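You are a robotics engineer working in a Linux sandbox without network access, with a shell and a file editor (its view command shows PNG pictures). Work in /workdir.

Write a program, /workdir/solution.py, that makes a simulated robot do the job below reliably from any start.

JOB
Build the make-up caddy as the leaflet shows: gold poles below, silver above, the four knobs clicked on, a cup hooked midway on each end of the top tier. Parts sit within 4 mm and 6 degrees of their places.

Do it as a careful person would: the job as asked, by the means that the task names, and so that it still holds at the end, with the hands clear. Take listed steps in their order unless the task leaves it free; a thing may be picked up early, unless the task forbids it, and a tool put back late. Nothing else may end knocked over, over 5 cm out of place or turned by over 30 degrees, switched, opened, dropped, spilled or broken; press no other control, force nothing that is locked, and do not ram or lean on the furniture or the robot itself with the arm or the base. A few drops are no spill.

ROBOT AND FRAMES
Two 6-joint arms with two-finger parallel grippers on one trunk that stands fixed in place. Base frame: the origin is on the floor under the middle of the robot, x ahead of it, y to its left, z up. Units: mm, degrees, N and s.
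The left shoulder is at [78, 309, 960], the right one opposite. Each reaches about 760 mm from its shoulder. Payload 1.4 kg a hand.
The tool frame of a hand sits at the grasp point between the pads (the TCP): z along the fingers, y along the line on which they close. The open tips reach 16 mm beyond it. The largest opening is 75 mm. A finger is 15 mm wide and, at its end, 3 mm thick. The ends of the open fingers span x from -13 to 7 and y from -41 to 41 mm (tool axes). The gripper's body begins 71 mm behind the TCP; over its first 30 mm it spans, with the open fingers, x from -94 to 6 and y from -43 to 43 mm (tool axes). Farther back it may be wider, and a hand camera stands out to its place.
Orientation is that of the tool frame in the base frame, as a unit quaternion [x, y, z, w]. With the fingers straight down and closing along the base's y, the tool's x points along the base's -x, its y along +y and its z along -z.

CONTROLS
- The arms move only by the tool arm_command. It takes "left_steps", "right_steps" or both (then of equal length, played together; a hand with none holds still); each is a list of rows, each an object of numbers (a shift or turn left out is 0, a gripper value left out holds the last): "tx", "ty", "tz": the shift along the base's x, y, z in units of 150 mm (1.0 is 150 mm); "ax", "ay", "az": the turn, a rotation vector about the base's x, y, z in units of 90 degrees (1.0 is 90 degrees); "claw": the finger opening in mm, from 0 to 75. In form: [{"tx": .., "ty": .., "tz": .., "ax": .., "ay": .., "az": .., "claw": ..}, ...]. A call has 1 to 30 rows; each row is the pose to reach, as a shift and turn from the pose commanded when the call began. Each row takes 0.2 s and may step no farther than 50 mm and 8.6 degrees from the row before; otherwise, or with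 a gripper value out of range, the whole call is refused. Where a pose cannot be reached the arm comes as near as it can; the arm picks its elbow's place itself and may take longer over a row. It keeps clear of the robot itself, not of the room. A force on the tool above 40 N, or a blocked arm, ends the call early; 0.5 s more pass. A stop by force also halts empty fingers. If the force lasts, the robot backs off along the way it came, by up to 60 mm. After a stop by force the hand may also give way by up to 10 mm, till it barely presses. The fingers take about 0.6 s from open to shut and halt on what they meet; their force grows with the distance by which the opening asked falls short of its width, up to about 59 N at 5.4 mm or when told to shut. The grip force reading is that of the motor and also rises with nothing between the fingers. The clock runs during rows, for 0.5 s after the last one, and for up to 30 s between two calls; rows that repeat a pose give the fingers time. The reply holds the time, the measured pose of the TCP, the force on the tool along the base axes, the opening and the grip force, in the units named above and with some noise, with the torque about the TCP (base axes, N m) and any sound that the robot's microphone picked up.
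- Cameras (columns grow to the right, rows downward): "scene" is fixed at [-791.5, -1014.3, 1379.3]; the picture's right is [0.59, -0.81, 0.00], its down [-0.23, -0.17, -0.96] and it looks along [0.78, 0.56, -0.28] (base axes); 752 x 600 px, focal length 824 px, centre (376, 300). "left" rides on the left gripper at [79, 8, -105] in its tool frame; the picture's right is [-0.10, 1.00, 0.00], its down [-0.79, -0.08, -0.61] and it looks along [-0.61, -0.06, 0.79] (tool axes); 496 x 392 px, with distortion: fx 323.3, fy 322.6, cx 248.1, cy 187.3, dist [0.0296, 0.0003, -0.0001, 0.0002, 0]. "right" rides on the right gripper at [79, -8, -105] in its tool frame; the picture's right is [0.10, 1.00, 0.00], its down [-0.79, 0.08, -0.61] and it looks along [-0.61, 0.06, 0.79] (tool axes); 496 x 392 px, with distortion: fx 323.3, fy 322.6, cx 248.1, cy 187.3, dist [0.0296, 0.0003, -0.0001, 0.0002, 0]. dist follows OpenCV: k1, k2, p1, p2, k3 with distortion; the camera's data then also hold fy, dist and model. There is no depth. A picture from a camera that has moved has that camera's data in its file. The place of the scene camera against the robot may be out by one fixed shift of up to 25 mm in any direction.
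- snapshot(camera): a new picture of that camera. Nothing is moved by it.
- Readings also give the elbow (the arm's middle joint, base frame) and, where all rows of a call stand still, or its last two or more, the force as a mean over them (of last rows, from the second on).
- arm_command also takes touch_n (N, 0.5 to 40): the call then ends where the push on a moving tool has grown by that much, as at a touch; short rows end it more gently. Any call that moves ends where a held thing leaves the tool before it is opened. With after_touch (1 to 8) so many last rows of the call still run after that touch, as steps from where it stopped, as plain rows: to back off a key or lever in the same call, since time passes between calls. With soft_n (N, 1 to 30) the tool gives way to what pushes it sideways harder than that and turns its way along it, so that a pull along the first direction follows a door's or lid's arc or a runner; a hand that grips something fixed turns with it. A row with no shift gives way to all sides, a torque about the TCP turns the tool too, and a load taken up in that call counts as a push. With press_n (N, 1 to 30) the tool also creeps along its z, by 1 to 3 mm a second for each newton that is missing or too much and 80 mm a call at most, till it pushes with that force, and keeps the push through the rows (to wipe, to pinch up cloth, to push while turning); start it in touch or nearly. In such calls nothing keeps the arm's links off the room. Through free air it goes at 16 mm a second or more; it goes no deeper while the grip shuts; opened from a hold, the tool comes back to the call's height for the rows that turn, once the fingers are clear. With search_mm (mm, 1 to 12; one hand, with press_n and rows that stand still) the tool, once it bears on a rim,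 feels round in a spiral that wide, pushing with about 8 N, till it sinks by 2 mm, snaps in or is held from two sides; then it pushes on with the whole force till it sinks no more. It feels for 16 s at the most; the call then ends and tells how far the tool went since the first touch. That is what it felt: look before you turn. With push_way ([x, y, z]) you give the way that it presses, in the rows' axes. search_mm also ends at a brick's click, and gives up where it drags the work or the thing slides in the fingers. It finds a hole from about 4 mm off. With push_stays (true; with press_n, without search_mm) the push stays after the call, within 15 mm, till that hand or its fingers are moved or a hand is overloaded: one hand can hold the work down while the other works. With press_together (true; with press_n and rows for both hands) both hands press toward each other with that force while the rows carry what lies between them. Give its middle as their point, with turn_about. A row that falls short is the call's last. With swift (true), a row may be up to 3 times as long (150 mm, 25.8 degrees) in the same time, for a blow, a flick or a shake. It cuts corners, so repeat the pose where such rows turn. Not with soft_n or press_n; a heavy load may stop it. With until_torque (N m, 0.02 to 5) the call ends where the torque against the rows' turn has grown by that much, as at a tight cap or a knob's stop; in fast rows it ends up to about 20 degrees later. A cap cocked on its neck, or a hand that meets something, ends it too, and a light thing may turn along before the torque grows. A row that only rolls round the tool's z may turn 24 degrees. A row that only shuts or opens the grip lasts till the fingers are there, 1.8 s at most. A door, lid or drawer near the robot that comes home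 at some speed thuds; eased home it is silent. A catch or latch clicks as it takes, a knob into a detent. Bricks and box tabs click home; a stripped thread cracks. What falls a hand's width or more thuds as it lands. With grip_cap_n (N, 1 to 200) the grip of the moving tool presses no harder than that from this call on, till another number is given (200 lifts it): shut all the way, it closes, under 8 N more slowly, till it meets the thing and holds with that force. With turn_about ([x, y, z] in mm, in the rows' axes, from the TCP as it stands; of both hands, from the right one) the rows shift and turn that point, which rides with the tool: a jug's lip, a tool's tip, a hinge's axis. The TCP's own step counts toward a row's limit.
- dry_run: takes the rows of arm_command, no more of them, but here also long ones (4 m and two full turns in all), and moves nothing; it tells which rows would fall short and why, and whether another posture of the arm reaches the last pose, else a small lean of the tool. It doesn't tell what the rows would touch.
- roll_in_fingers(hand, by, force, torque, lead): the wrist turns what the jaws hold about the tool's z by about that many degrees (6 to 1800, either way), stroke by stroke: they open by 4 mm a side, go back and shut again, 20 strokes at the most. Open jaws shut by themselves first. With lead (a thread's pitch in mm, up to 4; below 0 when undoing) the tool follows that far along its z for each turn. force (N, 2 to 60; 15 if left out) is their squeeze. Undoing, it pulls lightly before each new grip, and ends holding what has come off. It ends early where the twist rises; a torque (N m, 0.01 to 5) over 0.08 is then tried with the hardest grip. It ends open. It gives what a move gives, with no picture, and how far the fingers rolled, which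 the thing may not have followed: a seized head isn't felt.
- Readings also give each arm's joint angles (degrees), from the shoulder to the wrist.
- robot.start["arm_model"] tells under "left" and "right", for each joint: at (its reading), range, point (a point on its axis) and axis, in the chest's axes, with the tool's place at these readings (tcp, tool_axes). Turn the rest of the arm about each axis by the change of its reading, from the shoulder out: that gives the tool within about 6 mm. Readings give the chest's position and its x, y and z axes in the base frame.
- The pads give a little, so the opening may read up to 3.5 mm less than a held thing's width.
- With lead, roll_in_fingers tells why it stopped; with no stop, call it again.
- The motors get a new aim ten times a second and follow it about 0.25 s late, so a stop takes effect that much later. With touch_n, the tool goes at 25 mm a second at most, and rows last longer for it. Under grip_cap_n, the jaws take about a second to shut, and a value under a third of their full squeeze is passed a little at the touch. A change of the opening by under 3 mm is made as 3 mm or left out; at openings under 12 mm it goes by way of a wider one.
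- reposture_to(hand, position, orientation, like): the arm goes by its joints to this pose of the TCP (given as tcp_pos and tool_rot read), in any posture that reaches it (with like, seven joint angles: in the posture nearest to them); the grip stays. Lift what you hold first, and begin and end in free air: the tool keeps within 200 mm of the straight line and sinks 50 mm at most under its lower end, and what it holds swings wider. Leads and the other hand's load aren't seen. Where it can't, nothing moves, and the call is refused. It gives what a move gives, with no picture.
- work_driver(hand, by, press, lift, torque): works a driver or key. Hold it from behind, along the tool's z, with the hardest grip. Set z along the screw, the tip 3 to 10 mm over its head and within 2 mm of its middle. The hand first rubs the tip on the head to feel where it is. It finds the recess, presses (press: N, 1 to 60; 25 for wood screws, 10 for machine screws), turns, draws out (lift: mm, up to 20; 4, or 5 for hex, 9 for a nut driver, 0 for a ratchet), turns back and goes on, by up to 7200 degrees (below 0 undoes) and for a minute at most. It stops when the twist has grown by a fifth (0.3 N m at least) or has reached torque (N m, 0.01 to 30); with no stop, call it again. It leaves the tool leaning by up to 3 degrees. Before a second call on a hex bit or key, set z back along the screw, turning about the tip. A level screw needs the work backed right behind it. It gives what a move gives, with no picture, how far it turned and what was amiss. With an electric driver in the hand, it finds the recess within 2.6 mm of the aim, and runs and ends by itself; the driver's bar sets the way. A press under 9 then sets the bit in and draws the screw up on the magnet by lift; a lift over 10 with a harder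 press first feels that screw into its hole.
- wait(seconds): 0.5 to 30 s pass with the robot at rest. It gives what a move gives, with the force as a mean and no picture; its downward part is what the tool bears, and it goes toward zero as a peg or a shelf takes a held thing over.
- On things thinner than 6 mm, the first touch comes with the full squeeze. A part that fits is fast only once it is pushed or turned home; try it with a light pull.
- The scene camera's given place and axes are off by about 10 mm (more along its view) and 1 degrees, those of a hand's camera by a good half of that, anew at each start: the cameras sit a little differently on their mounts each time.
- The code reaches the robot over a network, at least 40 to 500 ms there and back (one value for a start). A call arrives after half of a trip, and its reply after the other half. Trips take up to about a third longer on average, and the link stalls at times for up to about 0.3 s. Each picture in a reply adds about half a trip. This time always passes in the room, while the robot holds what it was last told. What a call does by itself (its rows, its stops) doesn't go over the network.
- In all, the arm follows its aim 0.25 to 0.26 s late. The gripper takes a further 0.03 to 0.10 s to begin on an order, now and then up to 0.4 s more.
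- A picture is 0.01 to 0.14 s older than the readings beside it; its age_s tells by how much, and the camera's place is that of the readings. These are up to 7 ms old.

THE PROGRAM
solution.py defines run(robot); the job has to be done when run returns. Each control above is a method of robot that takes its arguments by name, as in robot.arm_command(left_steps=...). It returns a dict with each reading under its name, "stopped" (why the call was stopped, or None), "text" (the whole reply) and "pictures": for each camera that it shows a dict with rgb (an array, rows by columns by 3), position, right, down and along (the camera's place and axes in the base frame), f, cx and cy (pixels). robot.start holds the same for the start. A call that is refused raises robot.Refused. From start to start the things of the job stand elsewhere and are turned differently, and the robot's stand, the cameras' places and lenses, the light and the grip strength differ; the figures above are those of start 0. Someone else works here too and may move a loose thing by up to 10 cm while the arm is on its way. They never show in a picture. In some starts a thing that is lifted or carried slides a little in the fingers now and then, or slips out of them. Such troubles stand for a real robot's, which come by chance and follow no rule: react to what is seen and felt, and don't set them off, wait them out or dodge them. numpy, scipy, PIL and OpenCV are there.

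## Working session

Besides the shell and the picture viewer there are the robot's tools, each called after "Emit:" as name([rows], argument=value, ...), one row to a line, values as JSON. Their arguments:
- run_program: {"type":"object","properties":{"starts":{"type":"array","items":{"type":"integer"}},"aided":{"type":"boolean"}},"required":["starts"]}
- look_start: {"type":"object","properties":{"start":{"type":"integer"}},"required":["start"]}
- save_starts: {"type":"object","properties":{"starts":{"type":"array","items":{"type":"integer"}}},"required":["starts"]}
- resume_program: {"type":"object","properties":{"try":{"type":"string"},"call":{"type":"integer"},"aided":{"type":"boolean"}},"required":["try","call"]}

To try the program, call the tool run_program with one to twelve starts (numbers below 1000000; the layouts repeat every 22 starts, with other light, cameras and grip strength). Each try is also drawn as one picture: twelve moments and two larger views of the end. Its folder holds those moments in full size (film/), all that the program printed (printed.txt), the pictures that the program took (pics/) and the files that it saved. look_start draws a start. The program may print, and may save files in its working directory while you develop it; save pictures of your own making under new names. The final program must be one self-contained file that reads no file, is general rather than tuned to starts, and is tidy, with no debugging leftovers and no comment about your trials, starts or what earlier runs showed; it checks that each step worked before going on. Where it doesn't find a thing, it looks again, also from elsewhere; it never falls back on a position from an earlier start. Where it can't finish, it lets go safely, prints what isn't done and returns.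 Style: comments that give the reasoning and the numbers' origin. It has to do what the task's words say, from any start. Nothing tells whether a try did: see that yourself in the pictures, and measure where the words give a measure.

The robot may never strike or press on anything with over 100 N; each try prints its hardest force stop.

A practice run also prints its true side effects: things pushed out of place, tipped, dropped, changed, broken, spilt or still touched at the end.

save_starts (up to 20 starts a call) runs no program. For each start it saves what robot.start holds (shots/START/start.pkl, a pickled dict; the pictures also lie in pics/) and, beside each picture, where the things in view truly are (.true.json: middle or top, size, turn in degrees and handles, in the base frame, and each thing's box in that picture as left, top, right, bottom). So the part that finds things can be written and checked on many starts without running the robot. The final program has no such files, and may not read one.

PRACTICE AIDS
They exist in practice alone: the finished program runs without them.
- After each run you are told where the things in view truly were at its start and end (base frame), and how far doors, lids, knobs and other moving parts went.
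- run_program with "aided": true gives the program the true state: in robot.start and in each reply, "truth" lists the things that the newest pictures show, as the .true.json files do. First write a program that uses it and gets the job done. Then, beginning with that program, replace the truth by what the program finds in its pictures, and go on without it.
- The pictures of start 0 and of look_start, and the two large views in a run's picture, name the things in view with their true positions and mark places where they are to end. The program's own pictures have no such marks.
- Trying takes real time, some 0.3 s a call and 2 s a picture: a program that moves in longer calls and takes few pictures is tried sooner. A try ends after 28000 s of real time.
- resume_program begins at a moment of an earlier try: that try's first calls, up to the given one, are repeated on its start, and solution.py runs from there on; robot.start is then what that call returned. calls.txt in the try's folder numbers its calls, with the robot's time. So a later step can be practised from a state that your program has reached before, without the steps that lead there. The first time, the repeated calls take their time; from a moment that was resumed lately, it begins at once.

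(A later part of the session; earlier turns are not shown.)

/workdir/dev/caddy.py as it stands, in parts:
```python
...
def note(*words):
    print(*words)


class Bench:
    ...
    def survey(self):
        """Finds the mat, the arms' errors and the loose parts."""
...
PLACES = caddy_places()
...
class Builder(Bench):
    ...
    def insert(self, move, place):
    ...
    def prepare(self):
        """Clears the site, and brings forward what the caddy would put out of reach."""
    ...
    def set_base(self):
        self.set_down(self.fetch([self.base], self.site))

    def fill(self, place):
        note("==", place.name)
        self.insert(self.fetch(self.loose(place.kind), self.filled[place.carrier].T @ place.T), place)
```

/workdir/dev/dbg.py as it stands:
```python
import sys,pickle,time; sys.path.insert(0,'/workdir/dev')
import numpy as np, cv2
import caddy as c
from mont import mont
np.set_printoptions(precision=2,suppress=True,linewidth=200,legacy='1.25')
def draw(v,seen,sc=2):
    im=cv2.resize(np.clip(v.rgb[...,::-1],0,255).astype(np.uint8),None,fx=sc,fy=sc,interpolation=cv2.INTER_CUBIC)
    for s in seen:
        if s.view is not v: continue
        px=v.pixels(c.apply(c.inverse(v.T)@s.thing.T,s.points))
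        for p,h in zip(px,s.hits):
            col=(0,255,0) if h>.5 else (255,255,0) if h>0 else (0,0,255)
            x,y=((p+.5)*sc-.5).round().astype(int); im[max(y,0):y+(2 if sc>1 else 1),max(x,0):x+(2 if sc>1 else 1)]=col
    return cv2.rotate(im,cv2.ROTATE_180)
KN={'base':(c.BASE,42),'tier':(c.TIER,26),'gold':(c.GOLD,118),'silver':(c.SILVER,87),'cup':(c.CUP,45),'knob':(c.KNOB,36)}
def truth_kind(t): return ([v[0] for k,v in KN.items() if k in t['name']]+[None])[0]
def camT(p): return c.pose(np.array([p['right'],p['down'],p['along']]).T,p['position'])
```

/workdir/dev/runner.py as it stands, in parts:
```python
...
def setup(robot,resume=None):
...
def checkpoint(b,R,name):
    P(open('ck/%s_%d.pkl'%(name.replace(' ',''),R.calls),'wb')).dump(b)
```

```bash
cd /workdir/dev; cat src/90_job.py; cat runner.py build.py ed.py
```

```text
# -------------------------------------------------------------------------------------- the job

# A place in the caddy: the part's kind, which earlier place carries it (None: the base), its pose
# on that carrier, and how far it slides from first touch to home.
Place = collections.namedtuple("Place", "name kind carrier T depth")


def caddy_places():
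    """In the leaflet's order. The base will stand with its +y side away from the robot; the corners
    on that side come first, as the near poles would be in the way of the hand."""
    places = []
    for level, kind, carrier, foot, depth, rise, pin in (
            ("lower", GOLD, None, SOCKET_FLOOR, SOCKET_TOP - SOCKET_FLOOR, GOLD_SHOULDER, GOLD_TIP - GOLD_SHOULDER),
            ("upper", SILVER, "lower tier", BOSS_TOP, GOLD_TIP - GOLD_SHOULDER - BOSS_TOP, SILVER_SHOULDER,
             SILVER_TIP - SILVER_SHOULDER)):
        places += [Place(f"{kind.name} {k + 1}", kind, carrier, shift(*xy, foot), depth) for k, xy in enumerate(CORNERS)]
        places.append(Place(f"{level} tier", TIER, carrier, shift(z=foot + rise), pin))
    places += [Place(f"knob {k + 1}", KNOB, "upper tier", shift(*xy, BOSS_TOP), SILVER_TIP - SILVER_SHOULDER - BOSS_TOP)
               for k, xy in enumerate(CORNERS)]
    places += [Place(f"cup {k + 1}", CUP, "upper tier", turn(Z, yaw) @ shift(-TRAY_X - CUP_X - 1.5, 0, TIER_RIM - CUP_RIM),
                     CUP_RIM - LIP_END) for k, yaw in enumerate((0, 180))]
    return {place.name: place for place in places}


PLACES = caddy_places()


def pose_in_caddy(place):
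    return place.T if place.carrier is None else pose_in_caddy(PLACES[place.carrier]) @ place.T


def nearest_likeness(kind, T, wanted):
    """The likeness of T that is turned most nearly like `wanted`."""
    if kind in (GOLD, SILVER, KNOB):
        M = inverse(T) @ wanted
        return T @ turn(Z, math.degrees(math.atan2(M[Y, X] - M[X, Y], M[X, X] + M[Y, Y])))
    return max(likenesses(kind, T), key=lambda L: np.trace(L[:3, :3].T @ wanted[:3, :3]))


class Builder(Bench):
    def __init__(self, robot):
        super().__init__(robot)
        self.base = next(part for part in self.parts if part.kind is BASE)
        self.filled = {None: self.base}         # place name -> the part in it
        self.site = None

    def loose(self, kind=None):
        return [part for part in self.parts if part in self.known and part not in self.filled.values()
                and kind in (None, part.kind)]

    def caddy_cloud(self, site):
        """Points on the finished caddy, were it to stand at the site."""
        return np.concatenate([apply(site, BASE.skin)] + [apply(site @ pose_in_caddy(place), place.kind.skin)
                                                           for place in PLACES.values()])[::2]

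    # ---------------------------------------------------------------------------------- handling

    def pick(self, move):
        arm, thing = move.arm, move.thing
        hover = HOVER[thing.kind]

        def tool(height):
            return shift(z=height) @ nearest_likeness(thing.kind, thing.T, move.start) @ move.grasp.T

        self.travel(arm, arm.joints_for(tool(hover)), move.grasp.opening)
        thing.loosen((1.5, 1.5, 0.2), (0.3, 0.3, 1.5))
        for height in (22, 0):
            seen = self.look(arm)
            note("  pick", thing.kind.name, agreement(seen, thing), step_between(arm.T, tool(0)))
            if height:
                self.servo(arm, tool(height), 1.5, 2)
        self.servo(arm, tool(0), 0.8, 3, 10)
        note("  at", step_between(arm.T, tool(0)))
        self.grip(arm, 0, 20 if move.grasp.opening > 50 else 200)
        held = inverse(arm.T) @ nearest_likeness(thing.kind, thing.T, move.start)
        held[Y, 3] -= (held @ move.grasp.T)[Y, 3]           # the jaws have centred it
        to_part = adjoint(inverse(held) @ shift(z=8))
        thing.parent = arm
        thing.guess.reset(held, to_part @ spread((1.5, 0.5, 1.5), (1.5, 3, 1.5)) @ to_part.T)
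        note("  width", arm.width)
        self.servo(arm, shift(z=hover) @ arm.T, 3, 2, 12)
        seen = self.look(arm)
        note("  held", agreement(seen, thing), untwist(thing.guess.T @ move.grasp.T), arm.width)

    def release(self, arm, opening, parent, T, along, about):
        thing = self.held_by(arm)
        self.grip(arm, opening)
        thing.parent = parent
        thing.loosen(along, about, T)
        self.servo(arm, shift(z=HOVER[thing.kind]) @ arm.T, 3, 2, 12)

    def set_down(self, move):
        arm, thing = move.arm, move.thing

        def tool(height):
            return shift(z=height) @ move.goal @ inverse(thing.guess.T)

        self.travel(arm, arm.joints_for(tool(HOVER[thing.kind])))
        thing.guess.loosen(spread(0.5, 1))
        self.look(arm)
        self.servo(arm, tool(8), 1.5, 2)
        self.look(arm)
        self.servo(arm, tool(-1), 1, 1, 5)
        note("  down", step_between(thing.T, move.goal))
        self.release(arm, move.grasp.opening, self.mat, move.goal, (3, 3, 0.3), (0.5, 0.5, 8))
        seen = self.look(arm)
        note("  rests", agreement(seen, thing), step_between(thing.T, move.goal))

    def watch(self, watcher, worker, move, place):
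        """Sends the watcher to where it sees the joint from the side, clear of the worker's way down."""
        tool = move.goal @ inverse(move.thing.guess.T)
        ends = [worker.joints_for(shift(z=height) @ tool) for height in (0, HOVER[place.kind])]
        clouds = [arm_cloud(worker, q, move.grasp.opening, self.load(worker)) for q in ends]
        big = place.kind is TIER
        target = apply(move.goal, [[0, 0, 15 if big else place.depth + (25 if place.kind is CUP else 4)]])
        space = self.space(around=worker).plus(*clouds)
        q, cameras = viewpoints(watcher, space, target, (230, 330) if big else (150, 260), (-5, 50))
        q, cameras = np.r_[q, [watcher.q]], np.r_[cameras, [watcher.T @ watcher.mount.T]]
        seen = apply(inverse(cameras), target)[:, 0]
        toward, own = cameras[:, :3, 3] - target, (tool @ worker.mount.T)[:3, 3] - target[0]
        crossing = abs(cross(unit(toward * [1, 1, 0]), unit(own * [1, 1, 0]))[:, Z])
        merit = (crossing - norm(toward) / 300 - abs(unit(toward)[:, Z] - 0.5) - norm((q - watcher.q) * SWING) / 4000
                 - 2 * ~line_of_sight(self.space().plus(arm_cloud(worker, ends[0], worker.width)), cameras, target, 16)[:, 0]
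                 - 9 * ~watcher.lens.shows(watcher.lens.pixels(seen), seen[:, Z]) - 2 * (abs(unit(seen)[:, X]) > 0.3))
        merit[-1] += 0.1 - 9 * (space.clearance(watcher, watcher.q, watcher.width) < 15)
        note("  watch", merit.max(), len(q), toward[merit.argmax()])
        if merit.argmax() < len(q) - 1:
            self.travel(watcher, q[merit.argmax()], 75)

    def insert(self, move, place):
        arm, thing, carrier = move.arm, move.thing, self.filled[place.carrier]
        watcher = self.other(arm)

        def goal():
            return nearest_likeness(place.kind, carrier.T @ place.T, move.goal)

        def tool(height):
            return shift(z=height) @ goal() @ inverse(thing.guess.T)

        def miss():
            return step_between(goal(), nearest_likeness(place.kind, thing.T, goal()))

        self.watch(watcher, arm, move, place)
        self.base.guess.loosen(spread((1, 1, 0.1), (0.1, 0.1, 0.7)))
        self.look(watcher)
        self.travel(arm, arm.joints_for(tool(max(HOVER[thing.kind], place.depth + 18))))
        thing.guess.loosen(spread(1, 1.5))
        for gap in (None, 12, 3, 3):
            if gap:
                self.servo(arm, tool(place.depth + gap), 0.5 if gap < 5 else 1.5, 3 if gap < 5 else 2, 10)
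            seen = self.look(arm, watcher)
            note("  gap", gap, miss(), agreement(seen, thing), agreement(seen, carrier))
            if gap == 3 and norm(miss()[:2]) < 0.7:
                break
        sent, top = 0, thing.T[Z, 3]
        while sent < place.depth + 3 + (22 if place.kind is KNOB else 8):
            step = step_between(arm.reading, forward(arm.side, arm.joints_for(tool(miss()[Z]))))
            step[Z] = -5
            sent += 5
            stopped = self.shift_by(arm, step, 3)
            note("  push", sent, top - thing.T[Z, 3], miss(), stopped)
        self.base.guess.loosen(spread((1, 1, 0.1), (0.1, 0.1, 0.7)))
        thing.guess.loosen(spread(1, 1.5))
        seen = self.look(arm, watcher)
        note("  pressed", miss(), agreement(seen, thing), agreement(seen, carrier))
        self.shift_by(arm, np.r_[0, 0, max(0, sent - (top - thing.T[Z, 3]) - 3), 0, 0, 0], 5)
        self.release(arm, move.grasp.opening, carrier, thing.T, 1.5, 2)
        self.base.guess.loosen(spread((1, 1, 0.1), (0.1, 0.1, 0.7)))
        seen = self.look(arm, watcher)
        note("  seated", miss(), agreement(seen, thing), agreement(seen, carrier))
        self.filled[place.name] = thing

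    # ---------------------------------------------------------------------------------- planning

    def resting_spots(self, thing, space, count=90):
        """Free places on the mat within reach, the roomiest of many random ones."""
        kind, rest = thing.kind, resting_poses(thing.kind)[thing.kind in (GOLD, SILVER)]
        x, y, yaw = (RANDOM.uniform(-limit, limit, 1500) for limit in (MAT_X, MAT_Y, 180))
        spots = self.mat.T @ shift(x, y) @ turn(Z, yaw) @ rest
        spots = spots[spots[:, X, 3] < 620]
        points = apply(spots, kind.skin[::len(kind.skin) // 60])
        on_mat = (abs(apply(inverse(self.mat.T), points)[..., :2]) < [MAT_X - 3, MAT_Y - 3]).all((1, 2))
        room = space.distance(points[on_mat], 15.0).min(1) + 15
        return spots[on_mat][room > 10][np.argsort(-room[room > 10], kind="stable")[:count]]

    def fetch(self, things, goal, aside=False):
        """Picks up the handiest of the things in a grasp that reaches the goal, if need be after
        putting it down somewhere to take it anew. With `aside` it only makes such a stop."""
        for _ in range(4):
            moves = [direct_move(self.arms, thing, goal, self.space(without=thing)) for thing in things]
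            move = min(moves, key=lambda m: (m.cost, norm(m.thing.middle - goal[:3, 3])))
            note(" direct", [m.cost for m in moves], move.arm.name)
            if move.cost < 6 and not aside:
                self.pick(move)
                return move
            space = self.space(without=move.thing)
            later = space if move.thing is self.base else space.plus(self.caddy_cloud(self.site))
            stop = detour(self.arms, move.thing, goal, self.resting_spots(move.thing, later), space,
                          space if move.thing.kind is not KNOB else later)
            note(" detour", stop.cost, stop.arm.name, stop.goal[:3, 3])
            if move.cost < stop.cost - 1 and not aside:
                self.pick(move)
                return move
            if stop.cost == np.inf:
                break
            self.pick(stop)
            self.set_down(stop)
            if aside:
                return None
            things = [move.thing]
        raise Trouble(f"no grasp brings the {things[0].kind.name} to its place")

    def choose_site(self):
        """Where the caddy is to stand: across the robot's front, near enough for both arms, its feet
        on the mat, clear of poles, pegs and tiers, and with few small parts to clear away."""
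        x, y = grid(np.arange(-100, 100, 5), np.arange(-60, 61, 5))
        sites = self.mat.T @ shift(x, y) @ turn(Z, -90)
        costs = abs(sites[:, X, 3] - 430) / 40 + abs(sites[:, Y, 3]) / 40
        feet = np.array([[x, y, 4] for x, y in CORNERS])
        for thing in self.known[1:]:
            points = apply(inverse(sites), apply(thing.T, thing.kind.skin[::len(thing.kind.skin) // 40 + 1]))
            if thing.kind is PEG:
                costs += 20 * (norm(points[:, :, None] - feet).min((1, 2)) < 14)
            elif thing is not self.base:
                gap = norm(np.maximum(abs(points[..., :2]) - [TRAY_X, TRAY_Y], 0)).min(1)
                costs += 0.4 * (gap < 40) if thing.kind in (KNOB, CUP) else 20 * (gap < 8) + np.exp(-gap / 15)
        self.site = sites[costs.argmin()]
        note("site", self.site[:3, 3], costs.min())

    def prepare(self):
        """Clears the site, and brings forward what the caddy would put out of reach."""
        self.choose_site()
        caddy = self.caddy_cloud(self.site)
        for thing in self.loose(CUP) + self.loose(KNOB):
            space = self.space(without=thing).plus(caddy)
            under = cKDTree(caddy[:, :2]).query(thing.middle[:2])[0] < 15 + thing.kind.shape.radius and (
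                cKDTree(apply(self.site, BASE.skin)[:, :2]).query(thing.middle[:2])[0] < 15 + thing.kind.shape.radius)
            cost = min(best_of(arm, space, thing.kind, thing.T)[0].min() for arm in self.arms)
            note("prepare", thing.kind.name, thing.middle, under, cost)
            if under or cost > 3:
                place = min((p for p in PLACES.values() if p.kind is thing.kind),
                            key=lambda p: norm((self.site @ pose_in_caddy(p))[:3, 3] - thing.middle))
                self.fetch([thing], self.site @ pose_in_caddy(place), aside=True)

    def set_base(self):
        self.set_down(self.fetch([self.base], self.site))

    def fill(self, place):
        note("==", place.name)
        self.insert(self.fetch(self.loose(place.kind), self.filled[place.carrier].T @ place.T), place)
"""dev runner: logs, overlays, checkpoints"""
import os; os.environ['OMP_NUM_THREADS']='1'; os.environ['OPENBLAS_NUM_THREADS']='1'
import sys,pickle,time,traceback,shutil,importlib.util
import numpy as np, cv2
cv2.setNumThreads(1)
sys.path.insert(0,'/workdir/dev')
import caddy as c
from dbg import draw,mont,truth_kind
def fmt(w):
    if isinstance(w,(float,np.floating)): return '%.2f'%w
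    if isinstance(w,np.ndarray): return '['+' '.join('%.1f'%x for x in w.ravel())+']'
    if isinstance(w,(list,tuple)): return '('+' '.join(fmt(x) for x in w)+')'
    return str(w)
class Proxy:
    def __init__(s,robot,calls=0):
        s.r=robot; s.start=robot.start; s.Refused=robot.Refused; s.calls=calls; s.t=robot.start.get('time_s',0); s.truth=None; s.cl=open('calls.log','w',buffering=1); s.last=robot.start
    def __getattr__(s,name):
        def f(**k):
            r=getattr(s.r,name)(**k); s.calls+=1; s.t=r.get('time_s',s.t); s.truth=r.get('truth',s.truth)
            if name!='snapshot':
                s.last=r; h='left' if 'left_steps' in k or k.get('hand')=='left' else 'right'; rows=k.get(h+'_steps',[{}])
                print(s.calls,s.t,name,h,len(rows),fmt(np.array([rows[-1].get(a,0)*(150 if a[0]=='t' else 90) for a in('tx','ty','tz','ax','ay','az')])),rows[-1].get('claw',''),{a:b for a,b in k.items() if 'steps' not in a} or '',r.get(h+'_tcp_pos'),'F',r.get(h+'_ft_force'),'w',r.get(h+'_gripper_width'),r.get(h+'_grasp_force'),r.get('stopped') or '',[l for l in r['text'].split('\n') if 'sound' in l.lower() or 'heard' in l.lower()] or '',file=s.cl)
                if r.get('stopped') or any('sound' in a for a in r): print(r['text'][:1500],file=open('stops.log','a'))
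            return r
        return f
KINDS={k.name:k for k in vars(c).values() if isinstance(k,c.Kind)}
class P(pickle.Pickler):
    def persistent_id(s,o):
        if isinstance(o,c.Kind): return o.name
        if isinstance(o,Proxy): return 'robot'
class U(pickle.Unpickler):
    def persistent_load(s,n): return s.robot if n=='robot' else KINDS[n]
def load(path,robot=None):
    u=U(open(path,'rb')); u.robot=robot; return u.load()
def setup(robot,resume=None):
    calls=int(resume.split('_')[-1][:-4]) if resume else 0
    R=Proxy(robot,calls); log=open('log.txt','w',buffering=1); os.makedirs('ov',exist_ok=True); os.makedirs('ck',exist_ok=True)
    c.note=lambda *w: print('%d %.0f'%(R.calls,R.t),*map(fmt,w),file=log)
    shutil.copy('/workdir/dev/caddy.py','caddy_used.py')
    fit=c.fit
    def fit2(belief,views,things,wanted,*a,**k):
        seen=fit(belief,views,things,wanted,*a,**k)
        if belief is b.belief and 0<len(views)<=3:
            cv2.imwrite('ov/%04d.jpg'%R.calls,mont([draw(v,seen,2) for v in views],len(views)),[1,88])
        return seen
    c.fit=fit2
    b=load(resume,R) if resume else c.Builder(R)
    return b,R
def checkpoint(b,R,name):
    P(open('ck/%s_%d.pkl'%(name.replace(' ',''),R.calls),'wb')).dump(b)
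import glob,sys
s='\n\n'.join(open(f).read().rstrip('\n')+'\n' for f in sorted(glob.glob('/workdir/dev/src/*.py')))
open('/workdir/dev/caddy.py','w').write(s)
if 'final' in sys.argv: open('/workdir/solution.py','w').write(s)
def sub(p,*pairs):
    p='/workdir/dev/src/'+p; s=open(p).read()
    for a,b in zip(pairs[::2],pairs[1::2]):
        assert a in s,(p,a); s=s.replace(a,b)
    open(p,'w').write(s)
def between(p,a,b,new):
    p='/workdir/dev/src/'+p; s=open(p).read(); i=s.index(a); j=s.index(b,i+1) if b else len(s)
    open(p,'w').write(s[:i]+new+s[j:])
```

View /workdir/start0/pics/000_scene.png

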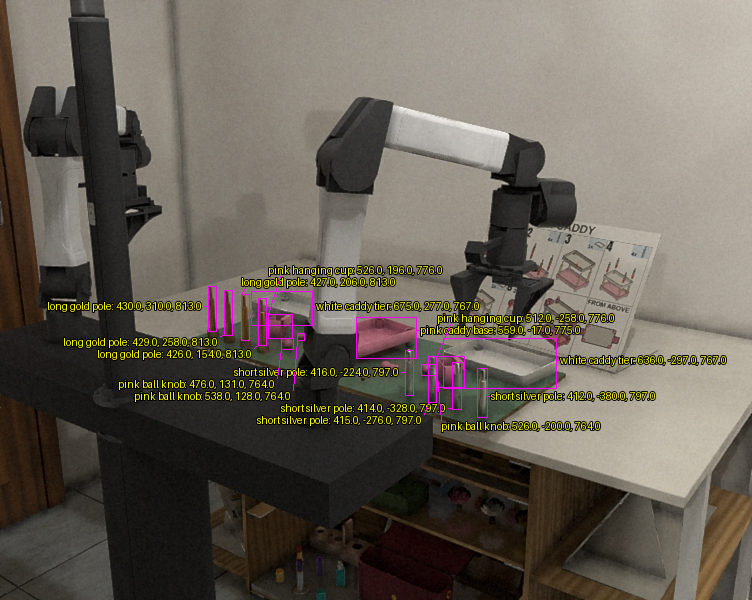

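```bash
cd /workdir; cat > solution.py <<'E'
import sys; sys.path.insert(0,'/workdir/dev')
from runner import *
def run(robot):
    b,R=setup(robot)
    try:
        b.survey(); checkpoint(b,R,'survey'); c.note('cpu',time.process_time())
        b.prepare(); checkpoint(b,R,'prepared')
        b.set_base(); checkpoint(b,R,'base')
        for p in list(c.PLACES.values())[:5]:
            b.fill(p); checkpoint(b,R,p.name); R.snapshot(camera='scene')
    except Exception:
        c.note(traceback.format_exc()); print(traceback.format_exc()[-600:])
E
python3 dev/build.py; cat dev/dbg.py dev/mont.py dev/crop.py
```

```text
import sys,pickle,time; sys.path.insert(0,'/workdir/dev')
import numpy as np, cv2
import caddy as c
from mont import mont
np.set_printoptions(precision=2,suppress=True,linewidth=200,legacy='1.25')
def draw(v,seen,sc=2):
    im=cv2.resize(np.clip(v.rgb[...,::-1],0,255).astype(np.uint8),None,fx=sc,fy=sc,interpolation=cv2.INTER_CUBIC)
    for s in seen:
        if s.view is not v: continue
        px=v.pixels(c.apply(c.inverse(v.T)@s.thing.T,s.points))
        for p,h in zip(px,s.hits):
            col=(0,255,0) if h>.5 else (255,255,0) if h>0 else (0,0,255)
            x,y=((p+.5)*sc-.5).round().astype(int); im[max(y,0):y+(2 if sc>1 else 1),max(x,0):x+(2 if sc>1 else 1)]=col
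    return cv2.rotate(im,cv2.ROTATE_180)
KN={'base':(c.BASE,42),'tier':(c.TIER,26),'gold':(c.GOLD,118),'silver':(c.SILVER,87),'cup':(c.CUP,45),'knob':(c.KNOB,36)}
def truth_kind(t): return ([v[0] for k,v in KN.items() if k in t['name']]+[None])[0]
def camT(p): return c.pose(np.array([p['right'],p['down'],p['along']]).T,p['position'])
import sys,cv2,numpy as np,glob
def mont(ims,cols=3,scale=1.0,labels=None):
    ims=[cv2.resize(i,None,fx=scale,fy=scale,interpolation=cv2.INTER_CUBIC) if scale!=1 else i.copy() for i in ims]
    h=max(i.shape[0] for i in ims); w=max(i.shape[1] for i in ims)
    out=np.zeros((h*((len(ims)+cols-1)//cols),w*cols,3),np.uint8)
    for k,i in enumerate(ims):
        if labels: cv2.putText(i,str(labels[k]),(3,14),0,0.5,(0,255,255),1)
        out[k//cols*h:k//cols*h+i.shape[0],k%cols*w:k%cols*w+i.shape[1]]=i
    return out
if __name__=='__main__':
    fs=sys.argv[3:]
    ims=[cv2.imread(f) for f in fs]
    ims=[cv2.rotate(i,cv2.ROTATE_180) if i.shape[0]==392 else i for i in ims]
    cv2.imwrite('/workdir/tmp/m.png',mont(ims,int(sys.argv[1]),float(sys.argv[2]),[f.split('/')[-1][:-4] for f in fs]))
import sys,cv2,numpy as np
sys.path.insert(0,'/workdir/dev')
from mont import mont
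# usage: cols scale size file:x:y ...  (x,y in the upright picture)
cols,sc,sz=int(sys.argv[1]),float(sys.argv[2]),int(sys.argv[3]); ims=[]
for a in sys.argv[4:]:
    f,x,y=a.split(':'); i=cv2.imread(f)
    if i.shape[0]==392: i=cv2.rotate(i,cv2.ROTATE_180)
    ims.append(cv2.getRectSubPix(i,(sz,sz),(int(x)-.5,int(y)-.5)))
cv2.imwrite('/workdir/tmp/m.png',mont(ims,cols,sc))
```

Emit:
run_program(starts=[0,3], aided=true)

```text
start 0: the program ran to its end; ended at 560 s after 336 calls; force stops 0; side effects: none; picture: runs/008_start0/film.png
truly, at the start (base frame, mm): pink caddy base middle [559.0, -17.0, 775.0], turned 168.0 degrees; white caddy tier middle [675.0, 277.0, 767.0], turned 86.0 degrees; white caddy tier middle [636.0, -297.0, 767.0], turned 81.0 degrees; long gold pole middle [430.0, 310.0, 813.0], turned -91.0 degrees; short silver pole middle [412.0, -380.0, 797.0], turned -91.0 degrees; long gold pole middle [429.0, 258.0, 813.0], turned -91.0 degrees; short silver pole middle [414.0, -328.0, 797.0], turned -91.0 degrees; long gold pole middle [427.0, 206.0, 813.0], turned -91.0 degrees; short silver pole middle [415.0, -276.0, 797.0], turned -91.0 degrees; long gold pole middle [426.0, 154.0, 813.0], turned -91.0 degrees; short silver pole middle [416.0, -224.0, 797.0], turned -91.0 degrees; pink hanging cup middle [526.0, 196.0, 776.0], turned -162.0 degrees; pink hanging cup middle [512.0, -258.0, 776.0], turned -131.0 degrees; pink ball knob middle [476.0, 131.0, 764.0], turned 63.0 degrees; pink ball knob middle [538.0, 128.0, 764.0], turned 119.0 degrees; pink ball knob middle [526.0, -200.0, 764.0], turned -10.0 degrees
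truly, at the end (base frame, mm): pink caddy base middle [440.0, -11.0, 775.0], turned -91.0 degrees; white caddy tier middle [675.0, 277.0, 767.0], turned 86.0 degrees; white caddy tier middle [441.0, -11.0, 877.0], turned 89.0 degrees; long gold pole middle [390.0, -98.0, 833.0], turned -77.0 degrees; short silver pole middle [413.0, -380.0, 797.0], turned -91.0 degrees; long gold pole middle [486.0, -101.0, 833.0], turned -76.0 degrees; short silver pole middle [414.0, -328.0, 797.0], turned -91.0 degrees; long gold pole middle [490.0, 76.0, 833.0], turned -61.0 degrees; short silver pole middle [415.0, -276.0, 797.0], turned -91.0 degrees; long gold pole middle [395.0, 78.0, 833.0], turned -104.0 degrees; short silver pole middle [417.0, -224.0, 797.0], turned -91.0 degrees; pink hanging cup middle [527.0, 195.0, 776.0], turned -162.0 degrees; pink hanging cup middle [512.0, -258.0, 776.0], turned -131.0 degrees; pink ball knob middle [499.0, 272.0, 763.0], turned -40.0 degrees; pink ball knob middle [538.0, 128.0, 764.0], turned 119.0 degrees; pink ball knob middle [526.0, -200.0, 764.0], turned -10.0 degrees

start 3: the program ran to its end; ended at 414 s after 319 calls; force stops 0; side effects: none; picture: runs/008_start3/film.png
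truly, at the start (base frame, mm): pink caddy base middle [505.0, 47.0, 775.0], turned 104.0 degrees; white caddy tier middle [662.0, 255.0, 766.0], turned -167.0 degrees; white caddy tier middle [620.0, -190.0, 767.0], turned -81.0 degrees; long gold pole middle [373.0, 395.0, 813.0], turned -87.0 degrees; short silver pole middle [407.0, -294.0, 797.0], turned -87.0 degrees; long gold pole middle [375.0, 343.0, 813.0], turned -87.0 degrees; short silver pole middle [405.0, -242.0, 797.0], turned -87.0 degrees; long gold pole middle [378.0, 292.0, 813.0], turned -87.0 degrees; short silver pole middle [402.0, -190.0, 797.0], turned -87.0 degrees; long gold pole middle [380.0, 240.0, 813.0], turned -87.0 degrees; short silver pole middle [399.0, -138.0, 797.0], turned -87.0 degrees; pink hanging cup middle [632.0, 132.0, 776.0], turned 61.0 degrees; pink hanging cup middle [458.0, -168.0, 776.0], turned 116.0 degrees; pink ball knob middle [409.0, 448.0, 754.0], turned 108.0 degrees; pink ball knob middle [452.0, 307.0, 764.0], turned -32.0 degrees; pink ball knob middle [382.0, -20.0, 764.0], turned -148.0 degrees
truly, at the end (base frame, mm): pink caddy base middle [422.0, 5.0, 775.0], turned 92.0 degrees; white caddy tier middle [422.0, 5.0, 877.0], turned 92.0 degrees; white caddy tier middle [620.0, -190.0, 767.0], turned -81.0 degrees; long gold pole middle [472.0, -81.0, 833.0], turned -88.0 degrees; short silver pole middle [407.0, -294.0, 797.0], turned -87.0 degrees; long gold pole middle [467.0, 95.0, 833.0], turned -29.0 degrees; short silver pole middle [405.0, -242.0, 797.0], turned -87.0 degrees; long gold pole middle [371.0, 92.0, 833.0], turned -14.0 degrees; short silver pole middle [402.0, -190.0, 797.0], turned -87.0 degrees; long gold pole middle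 [376.0, -84.0, 833.0], turned -74.0 degrees; short silver pole middle [399.0, -138.0, 797.0], turned -87.0 degrees; pink hanging cup middle [632.0, 132.0, 776.0], turned 61.0 degrees; pink hanging cup middle [458.0, -168.0, 776.0], turned 116.0 degrees; pink ball knob middle [409.0, 448.0, 754.0], turned 108.0 degrees; pink ball knob middle [452.0, 307.0, 764.0], turned -32.0 degrees; pink ball knob middle [454.0, 387.0, 763.0], turned -177.0 degrees
```

```bash
cd /workdir/runs/008_start0; cat log.txt | cut -c1-170; cat stops.log | head -30
```

```text
3 4 fingers left ((1.00 106) (0.98 103))
5 7 fingers left ((0.94 117) (0.84 136))
8 13 fingers right ((0.91 115) (0.96 112))
10 16 fingers right ((0.88 119) (0.94 129))
42 78 mat [526.2 -51.2 752.8 0.0 0.1 -2.9] (0.62 1473) ([-1.4 0.0 -0.4 1.1 -0.2 -3.3] [-1.2 0.2 0.5 3.9 -0.2 4.0])
42 78 find base 0.71 [548.8 -32.5 753.7]
42 78 find tier 0.85 [673.0 260.3 752.9]
42 78 find tier 0.80 [618.0 -314.0 753.7]
42 78 find cup 0.74 [493.4 -268.1 753.8]
42 78 find cup 0.69 [521.1 187.9 754.6]
42 78 find knob 0.70 [479.5 -160.3 761.4]
42 78 find knob 0.68 [524.7 130.3 761.7]
42 78 find knob 0.70 [529.2 -217.0 761.4]
42 78 find knob 0.69 [479.7 135.2 761.6]
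42 78 cpu 20.71
42 78 site [428.5 -16.0 753.3] 1.32
42 78 prepare cup [523.2 182.8 776.6] False 0.01
42 78 prepare cup [496.5 -270.9 776.2] False 0.04
42 78 prepare knob [471.1 119.5 763.6] False 3.91
42 78  direct (1.16) left
42 78  detour 1.40 left [488.8 244.8 761.2]
45 106   pick knob (0.77 75) [-1.1 -0.1 -46.4 0.0 -0.4 -0.4]
48 110   pick knob (0.78 86) [-0.0 0.5 -21.2 -0.3 0.1 0.2]
51 115   at [-0.3 -0.4 0.6 -0.0 -0.1 0.0]
52 117   width 19.00
54 119   held (0.79 67) [2.2 -0.0 0.1 0.1 -3.0 -0.3] 19.00
61 136   down [0.3 -0.7 -2.5 0.6 0.1 0.0]
65 140   rests (0.81 75) [-2.2 1.0 -0.0 -0.0 0.0 2.0]
65 140 prepare knob [511.3 -212.3 764.6] False 0.42
65 140 prepare knob [531.9 115.6 764.2] False 0.20
65 140 prepare knob [474.8 -142.3 764.2] True inf
65 140  direct (1.06) right
65 140  detour 0.80 right [440.4 -396.2 761.4]
68 150   pick knob (0.82 80) [-1.9 4.7 -44.0 0.6 -0.0 -0.2]
71 154   pick knob (0.82 89) [-0.4 0.6 -20.3 0.5 -0.1 -0.1]
74 159   at [-0.1 0.2 1.1 -0.0 0.0 0.1]
75 161   width 19.40
77 163   held (0.91 71) [0.1 0.2 0.2 0.3 -2.3 0.0] 19.40
83 173   down [-0.4 1.0 0.1 -0.0 -0.1 0.5]
86 177   rests (0.81 80) [-0.3 1.5 -0.0 -0.1 0.0 0.4]
86 177  direct (0.32) right
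89 184   pick base (1.00 137) [0.8 1.0 -46.0 0.4 -0.8 -0.5]
91 187   pick base (1.00 143) [-0.6 -0.1 -23.3 -0.2 -0.0 -0.0]
92 190   at [-0.1 0.4 0.5 0.1 -0.1 0.1]
93 192   width 2.70
96 194   held (0.93 111) [0.8 -0.1 -0.6 0.4 0.0 0.1] 2.70
102 207   down [0.2 -0.6 -0.2 -0.0 -0.2 0.0]
105 210   rests (0.99 138) [-1.2 0.9 0.1 -0.2 -0.1 0.1]
105 210 == gold pole 1
105 210  direct (0.03 0.07 0.07 0.03) right
108 220   pick gold pole (0.90 98) [-0.2 3.2 -72.2 0.2 0.2 -0.3]
111 224   pick gold pole (0.76 161) [0.7 2.4 -15.4 0.3 -0.1 0.1]
114 229   at [-0.7 -0.4 0.1 0.0 -0.0 -0.0]
115 231   width 12.50
117 233   held (0.97 154) [0.1 0.0 -0.4 -0.3 0.1 0.5] 12.50
117 233   watch -0.29 4 [-165.4 164.3 72.7]
123 247   gap None [-3.7 1.6 69.7 -0.3 0.5 0.0] (0.72 222) (0.81 139)
127 253   gap 12 [0.2 -1.0 31.2 0.1 -0.5 -0.0] (0.75 219) (0.82 173)
132 258   gap 3 [-0.4 -1.5 19.5 -0.1 0.1 0.0] (0.75 215) (0.80 166)
137 264   gap 3 [0.5 -0.3 21.9 0.0 -0.1 -0.0] (0.74 217) (0.77 171)
138 268   push 5 1.34 [0.7 -0.6 20.6 -0.1 0.1 0.0] None
139 269   push 10 6.42 [-0.0 0.7 15.5 0.1 -0.0 -0.0] None
140 270   push 15 11.08 [1.0 -0.0 10.8 0.2 -0.1 -0.0] None
141 272   push 20 16.28 [-0.3 0.8 5.6 0.1 -0.1 -0.0] None
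142 273   push 25 21.15 [0.3 0.3 0.8 -0.2 -0.0 0.0] None
143 275   push 30 23.84 [1.0 0.7 -1.9 0.4 -0.3 -0.0] None
144 276   push 35 25.26 [0.2 1.4 -3.3 0.2 -0.2 -0.0] None
146 276   pressed [1.7 1.9 -1.0 0.4 -0.6 -0.0] (0.61 145) (0.79 177)
151 284   seated [0.5 0.6 0.1 -0.2 -0.2 0.0] (0.87 199) (0.85 130)
152 284 == gold pole 2
152 284  direct (0.03 0.07 0.03) left
155 293   pick gold pole (0.96 106) [0.1 1.4 -68.8 -0.4 0.1 -0.8]
158 298   pick gold pole (0.65 165) [0.2 0.1 -20.9 0.0 0.1 0.3]
161 303   at [0.2 1.6 1.0 0.1 -0.2 0.0]
162 305   width 12.50
164 307   held (0.81 158) [-0.5 -0.2 -1.5 -0.4 1.1 0.5] 12.50
164 307   watch -0.23 10 [-97.0 -191.0 54.0]
170 319   gap None [-3.9 3.4 65.2 0.1 -0.4 -0.0] (0.64 221) (0.77 163)
174 324   gap 12 [0.7 -0.6 31.0 0.4 -0.1 -0.0] (0.77 225) (0.78 192)
179 330   gap 3 [0.5 -1.9 21.8 -0.1 0.1 0.0] (0.77 227) (0.80 184)
183 334   gap 3 [0.1 -0.4 21.1 0.3 0.1 -0.0] (0.76 227) (0.80 183)
184 338   push 5 3.17 [-0.0 1.8 18.0 0.1 0.1 -0.0] None
185 339   push 10 6.62 [-0.1 0.6 14.5 0.0 -0.0 -0.0] None
186 341   push 15 11.68 [-0.2 0.6 9.5 0.0 -0.0 -0.0] None
187 342   push 20 16.65 [-0.0 0.2 4.5 0.0 -0.0 -0.0] None
188 344   push 25 21.40 [-0.1 0.1 -0.3 0.1 -0.2 -0.0] None
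189 345   push 30 23.18 [-0.0 0.2 -2.0 0.1 -0.0 -0.0] None
190 346   push 35 24.26 [1.9 -1.6 -3.1 -0.4 -0.4 0.0] None
192 346   pressed [2.3 -2.6 -1.0 -0.4 -0.6 0.0] (0.74 152) (0.79 196)
198 356   seated [0.6 -0.5 0.1 -0.0 -0.2 0.0] (0.85 210) (0.75 142)
199 356 == gold pole 3
199 356  direct (0.04 0.03) left
201 363   pick gold pole (0.95 104) [1.5 -1.5 -71.4 -0.0 -0.2 -0.8]
204 368   pick gold pole (0.72 164) [-0.2 0.3 -21.5 0.2 0.0 0.0]
206 372   at [-0.1 -0.2 0.3 0.1 0.1 0.4]
207 373   width 12.50
210 377   held (0.85 157) [-1.0 -0.4 -0.5 -0.6 0.8 0.0] 12.50
210 377   watch -0.07 13 [-150.9 -164.0 61.6]
215 385   gap None [-1.9 -0.1 68.2 0.4 -0.1 -0.0] (0.63 226) (0.86 121)
219 390   gap 12 [-0.9 0.8 29.6 0.2 0.2 -0.0] (0.55 226) (0.83 163)
224 396   gap 3 [1.4 -1.2 20.7 -0.1 -0.1 0.0] (0.62 226) (0.86 160)
229 402   gap 3 [0.1 -0.6 22.5 0.1 0.1 -0.0] (0.62 227) (0.88 164)
230 405   push 5 3.91 [-0.3 0.5 18.6 -0.1 0.1 0.0] None
231 406   push 10 6.19 [0.4 -0.2 16.3 -0.1 0.1 0.0] None
232 408   push 15 11.14 [0.0 0.3 11.4 -0.2 -0.1 0.0] None
233 409   push 20 15.99 [-0.3 -0.2 6.5 -0.0 0.2 0.0] None
234 410   push 25 21.02 [0.2 0.4 1.5 -0.0 -0.3 -0.0] None
235 412   push 30 23.99 [1.2 0.1 -1.5 0.1 -0.2 -0.0] None
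236 413   push 35 24.96 [1.0 0.3 -2.4 -0.0 0.1 0.0] None
238 413   pressed [1.0 -0.9 -0.4 -0.0 -0.0 0.0] (0.69 155) (0.91 200)
243 421   seated [0.5 -1.8 0.3 0.0 -0.0 -0.0] (0.90 213) (0.87 109)
244 421 == gold pole 4
244 421  direct (0.02) left
246 428   pick gold pole (0.90 99) [1.0 -0.6 -75.0 0.1 0.2 -0.5]
249 432   pick gold pole (0.74 165) [-0.6 0.3 -21.5 0.2 0.1 0.3]
252 437   at [-0.1 -0.6 0.9 0.0 -0.1 -0.2]
253 439   width 12.50
255 442   held (0.84 158) [-1.9 -0.3 -0.3 -0.2 1.6 0.5] 12.50
255 442   watch -0.11 5 [-46.3 -228.6 101.1]
260 450   gap None [-3.0 -0.2 70.4 -0.7 -0.7 0.0] (0.62 219) (0.92 169)
264 456   gap 12 [2.3 -0.1 31.9 0.2 -0.1 -0.0] (0.64 217) (0.92 191)
269 462   gap 3 [0.3 -2.7 22.2 -0.0 0.1 0.0] (0.67 218) (0.94 187)
274 468   gap 3 [-1.2 -1.1 21.6 0.0 0.0 -0.0] (0.69 217) (0.93 187)
275 471   push 5 0.30 [0.3 0.8 21.3 0.0 -0.0 -0.0] None
276 473   push 10 4.99 [0.5 0.8 16.6 0.1 -0.1 -0.0] None
277 474   push 15 12.07 [0.5 0.7 9.5 0.2 -0.2 -0.0] None
278 476   push 20 16.55 [-0.0 -0.2 5.0 0.2 -0.1 -0.0] None
279 477   push 25 22.33 [-0.2 0.7 -0.8 0.2 0.1 -0.0] None
280 478   push 30 23.33 [0.1 0.6 -1.8 0.1 -0.0 -0.0] None
281 480   push 35 24.43 [3.3 -1.2 -2.9 -0.7 -0.6 0.0] None
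283 480   pressed [1.3 -0.7 -0.2 -0.5 -0.6 0.0] (0.70 149) (0.69 195)
288 488   seated [-0.7 0.4 1.0 0.1 -0.2 -0.0] (0.84 208) (0.96 168)
289 488 == lower tier
289 488  direct (0.37 0.53) right
292 498   pick tier (0.91 145) [2.2 0.6 -46.8 -0.1 -0.0 0.4]
294 501   pick tier (0.90 129) [0.9 0.5 -21.1 -0.1 -0.3 0.2]
297 506   at [1.4 -0.6 2.5 -0.1 -0.2 -0.2]
298 508   width 2.70
301 511   held (0.98 90) [-1.1 0.4 -2.6 -0.1 0.3 0.4] 2.70
301 511   watch -0.13 132 [-160.9 193.2 140.9]
307 522   gap None [-1.4 1.0 44.5 -0.4 0.4 0.5] (0.94 191) (0.97 75)
310 526   gap 12 [-1.0 -0.0 40.4 -0.1 0.0 0.3] (0.82 189) (0.99 72)
315 531   gap 3 [1.7 -0.5 32.7 0.1 -0.2 -0.3] (0.95 199) (0.99 68)
320 537   gap 3 [-0.2 -0.1 31.7 -0.1 -0.1 0.2] (0.93 198) (0.99 70)
321 540   push 5 3.94 [0.0 0.1 27.7 0.1 0.1 -0.0] None
322 541   push 10 9.04 [0.4 -0.6 22.6 -0.1 0.2 -0.2] None
323 543   push 15 13.44 [-0.1 0.0 18.2 0.1 -0.1 -0.0] None
324 544   push 20 18.43 [-0.3 -0.9 13.3 0.1 -0.1 -0.1] None
325 546   push 25 24.09 [-0.0 0.7 7.6 0.0 0.2 -0.0] None
326 547   push 30 28.81 [-0.1 0.2 2.9 0.1 0.1 -0.0] None
327 548   push 35 31.49 [0.6 1.5 0.2 0.1 -0.4 0.1] None
328 550   push 40 32.08 [3.3 2.4 -0.4 1.0 -0.9 0.0] None
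330 550   pressed [0.4 2.0 0.5 0.5 -0.5 -0.2] (0.83 192) (0.48 58)
335 557   seated [-0.6 1.1 0.5 0.4 0.7 -0.1] (0.83 263) (0.98 55)cat: stops.log: No such file or directory
```

View /workdir/runs/008_start0/film.png

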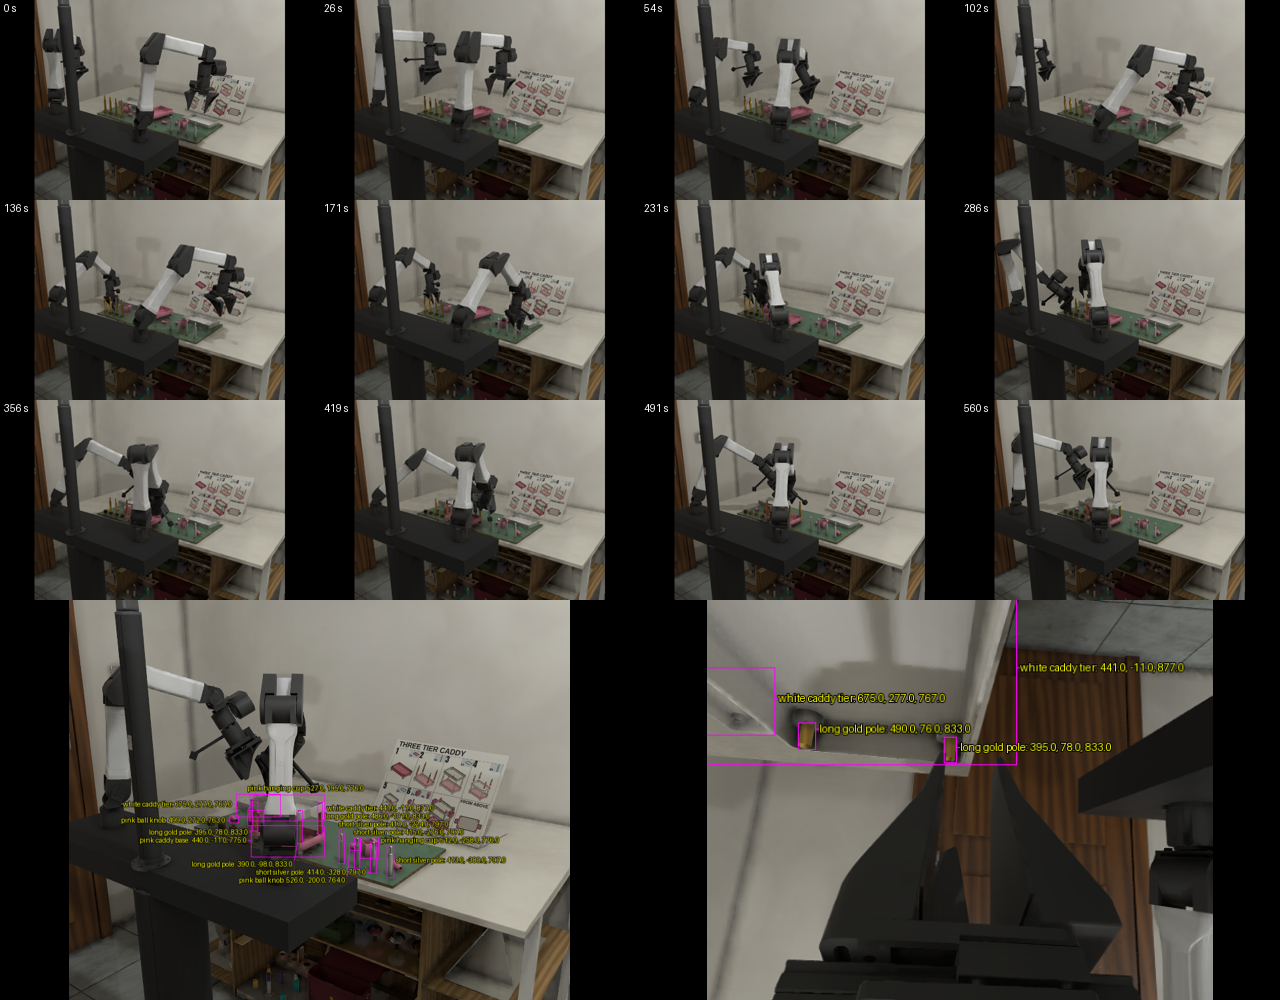

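```bash
cd /workdir/runs/008_start0; ls ov | tr '\n' ' '; python3 /workdir/dev/mont.py 1 0.8 ov/0137.jpg ov/0320.jpg; sed -n 125,150p calls.log | cut -c1-200
```

```text
0003.jpg 0005.jpg 0008.jpg 0010.jpg 0045.jpg 0048.jpg 0054.jpg 0057.jpg 0060.jpg 0065.jpg 0068.jpg 0071.jpg 0077.jpg 0079.jpg 0082.jpg 0086.jpg 0089.jpg 0091.jpg 0096.jpg 0098.jpg 0101.jpg 0105.jpg 0108.jpg 0111.jpg 0117.jpg 0120.jpg 0123.jpg 0127.jpg 0132.jpg 0137.jpg 0146.jpg 0151.jpg 0155.jpg 0158.jpg 0164.jpg 0167.jpg 0170.jpg 0174.jpg 0179.jpg 0183.jpg 0192.jpg 0198.jpg 0201.jpg 0204.jpg 0210.jpg 0212.jpg 0215.jpg 0219.jpg 0224.jpg 0229.jpg 0238.jpg 0243.jpg 0246.jpg 0249.jpg 0255.jpg 0257.jpg 0260.jpg 0264.jpg 0269.jpg 0274.jpg 0283.jpg 0288.jpg 0292.jpg 0294.jpg 0301.jpg 0304.jpg 0307.jpg 0310.jpg 0315.jpg 0320.jpg 0330.jpg 0335.jpg 194 352.1 arm_command left 3 [0.0 0.0 0.0 0.0 0.0 0.0] 34.0 {'grip_cap_n': 200} [388.7, -102.5, 853.5] F [-0.1, -0.2, 0.0] w 33.4 0.0  
195 354.4 arm_command left 6 [0.1 -0.2 69.9 -0.0 -0.0 -0.0]   [388.1, -101.7, 920.0] F [-0.5, 0.1, -0.8] w 33.4 0.1  
196 355.5 arm_command left 1 [0.7 -0.6 3.3 -0.2 -0.2 0.1]   [390.4, -103.5, 925.5] F [-0.4, 0.8, -0.9] w 33.4 0.0  
200 363.2 arm_command left 14 [35.4 364.5 -22.2 2.6 -0.0 -16.0]   [424.1, 262.1, 902.7] F [1.2, 0.6, 0.5] w 33.4 0.1  
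202 366.2 arm_command left 4 [1.3 -1.5 -49.4 0.0 -0.2 -0.8]   [425.2, 260.8, 854.8] F [0.4, 0.1, 0.8] w 33.4 0.2  
203 367.5 arm_command left 1 [0.0 -0.9 -2.1 0.1 -0.3 -0.2]   [425.4, 259.7, 852.4] F [-1.0, -0.5, 0.4] w 33.4 0.0  
205 370.2 arm_command left 3 [-0.3 0.3 -21.5 0.2 0.0 0.1]   [425.4, 259.2, 832.4] F [-0.5, 0.2, -0.2] w 33.4 0.0  
206 371.5 arm_command left 1 [-0.3 -0.3 -1.9 0.0 0.2 0.3]   [425.1, 259.2, 830.2] F [0.3, 0.4, 0.8] w 33.4 0.0  
207 373.3 arm_command left 3 [0.0 0.0 0.0 0.0 0.0 0.0] 0.0 {'grip_cap_n': 200} [425.0, 258.9, 829.8] F [0.7, 0.5, 1.7] w 12.5 59.3  
208 375.6 arm_command left 6 [0.2 0.0 69.8 0.0 0.0 -0.0]   [425.4, 259.2, 896.1] F [-0.6, 0.2, -1.8] w 12.5 59.4  
209 376.7 arm_command left 1 [-0.2 0.2 3.6 0.0 -0.1 -0.0]   [425.3, 259.6, 899.8] F [0.2, -0.4, -1.1] w 12.5 58.8  
211 380.6 arm_command right 5 [73.9 5.7 5.8 9.0 13.8 -18.1]   [419.8, -160.4, 854.2] F [-1.0, -0.5, 0.7] w 74.9 0.0  
213 385.1 arm_command left 11 [57.1 -359.9 21.3 -1.8 0.2 15.3]   [483.2, -99.7, 923.9] F [0.8, -1.7, 0.1] w 12.5 58.7  
216 389.2 arm_command left 4 [2.0 0.8 -36.7 -0.4 0.1 0.7]   [483.5, -98.6, 887.5] F [0.5, -0.8, 0.7] w 12.5 58.8  
217 390.4 arm_command left 1 [0.5 -1.3 -1.8 0.1 -0.0 0.0]   [482.7, -99.6, 884.0] F [-0.7, 1.2, -0.3] w 12.5 59.1  
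220 393.6 arm_command left 1 [0.6 -0.4 -7.1 -0.2 -0.2 0.2]   [483.7, -100.2, 877.9] F [-1.2, 1.5, -1.4] w 12.5 59.4  
221 394.8 arm_command left 1 [-0.4 -0.7 -1.4 -0.2 -0.1 -0.1]   [483.1, -100.4, 873.9] F [0.7, -0.4, 0.5] w 12.5 58.9  
222 395.9 arm_command left 1 [0.2 -0.5 2.6 0.1 0.0 -0.0]   [484.0, -101.2, 875.7] F [-1.2, 0.7, -0.5] w 12.5 58.4  
225 399.0 arm_command left 1 [-1.3 0.9 1.7 0.1 0.2 0.3]   [484.0, -102.0, 878.4] F [0.9, -1.3, -0.9] w 12.5 59.0  
226 400.2 arm_command left 1 [-1.0 0.5 -1.3 0.1 0.1 0.1]   [481.7, -101.2, 876.1] F [0.7, -1.3, -0.5] w 12.5 59.2  
227 401.5 arm_command left 1 [1.3 -0.3 1.0 -0.3 -0.1 0.1]   [482.8, -101.4, 877.4] F [-0.3, 0.9, -1.2] w 12.5 58.9  
230 404.7 arm_command left 2 [-0.3 0.7 -5.0 -0.1 -0.1 0.3]   [482.3, -101.1, 873.3] F [1.9, -1.6, -0.2] w 12.5 59.0  
231 406.1 arm_command left 2 [0.3 -0.6 -5.0 0.1 -0.0 0.1]   [483.0, -101.8, 871.0] F [-0.2, 1.5, -0.2] w 12.5 59.2  
232 407.6 arm_command left 2 [-0.4 0.1 -5.0 0.1 -0.0 0.1]   [482.5, -101.2, 866.0] F [-0.3, -0.7, 0.0] w 12.5 59.0  
233 408.9 arm_command left 2 [0.0 -0.5 -5.0 0.2 0.1 0.1]   [482.5, -101.8, 861.1] F [-0.1, 0.3, 0.2] w 12.5 59.1  
234 410.4 arm_command left 2 [0.0 0.2 -5.0 0.0 -0.2 -0.2]   [482.2, -101.2, 856.0] F [0.9, -1.6, 0.0] w 12.5 58.8  
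```

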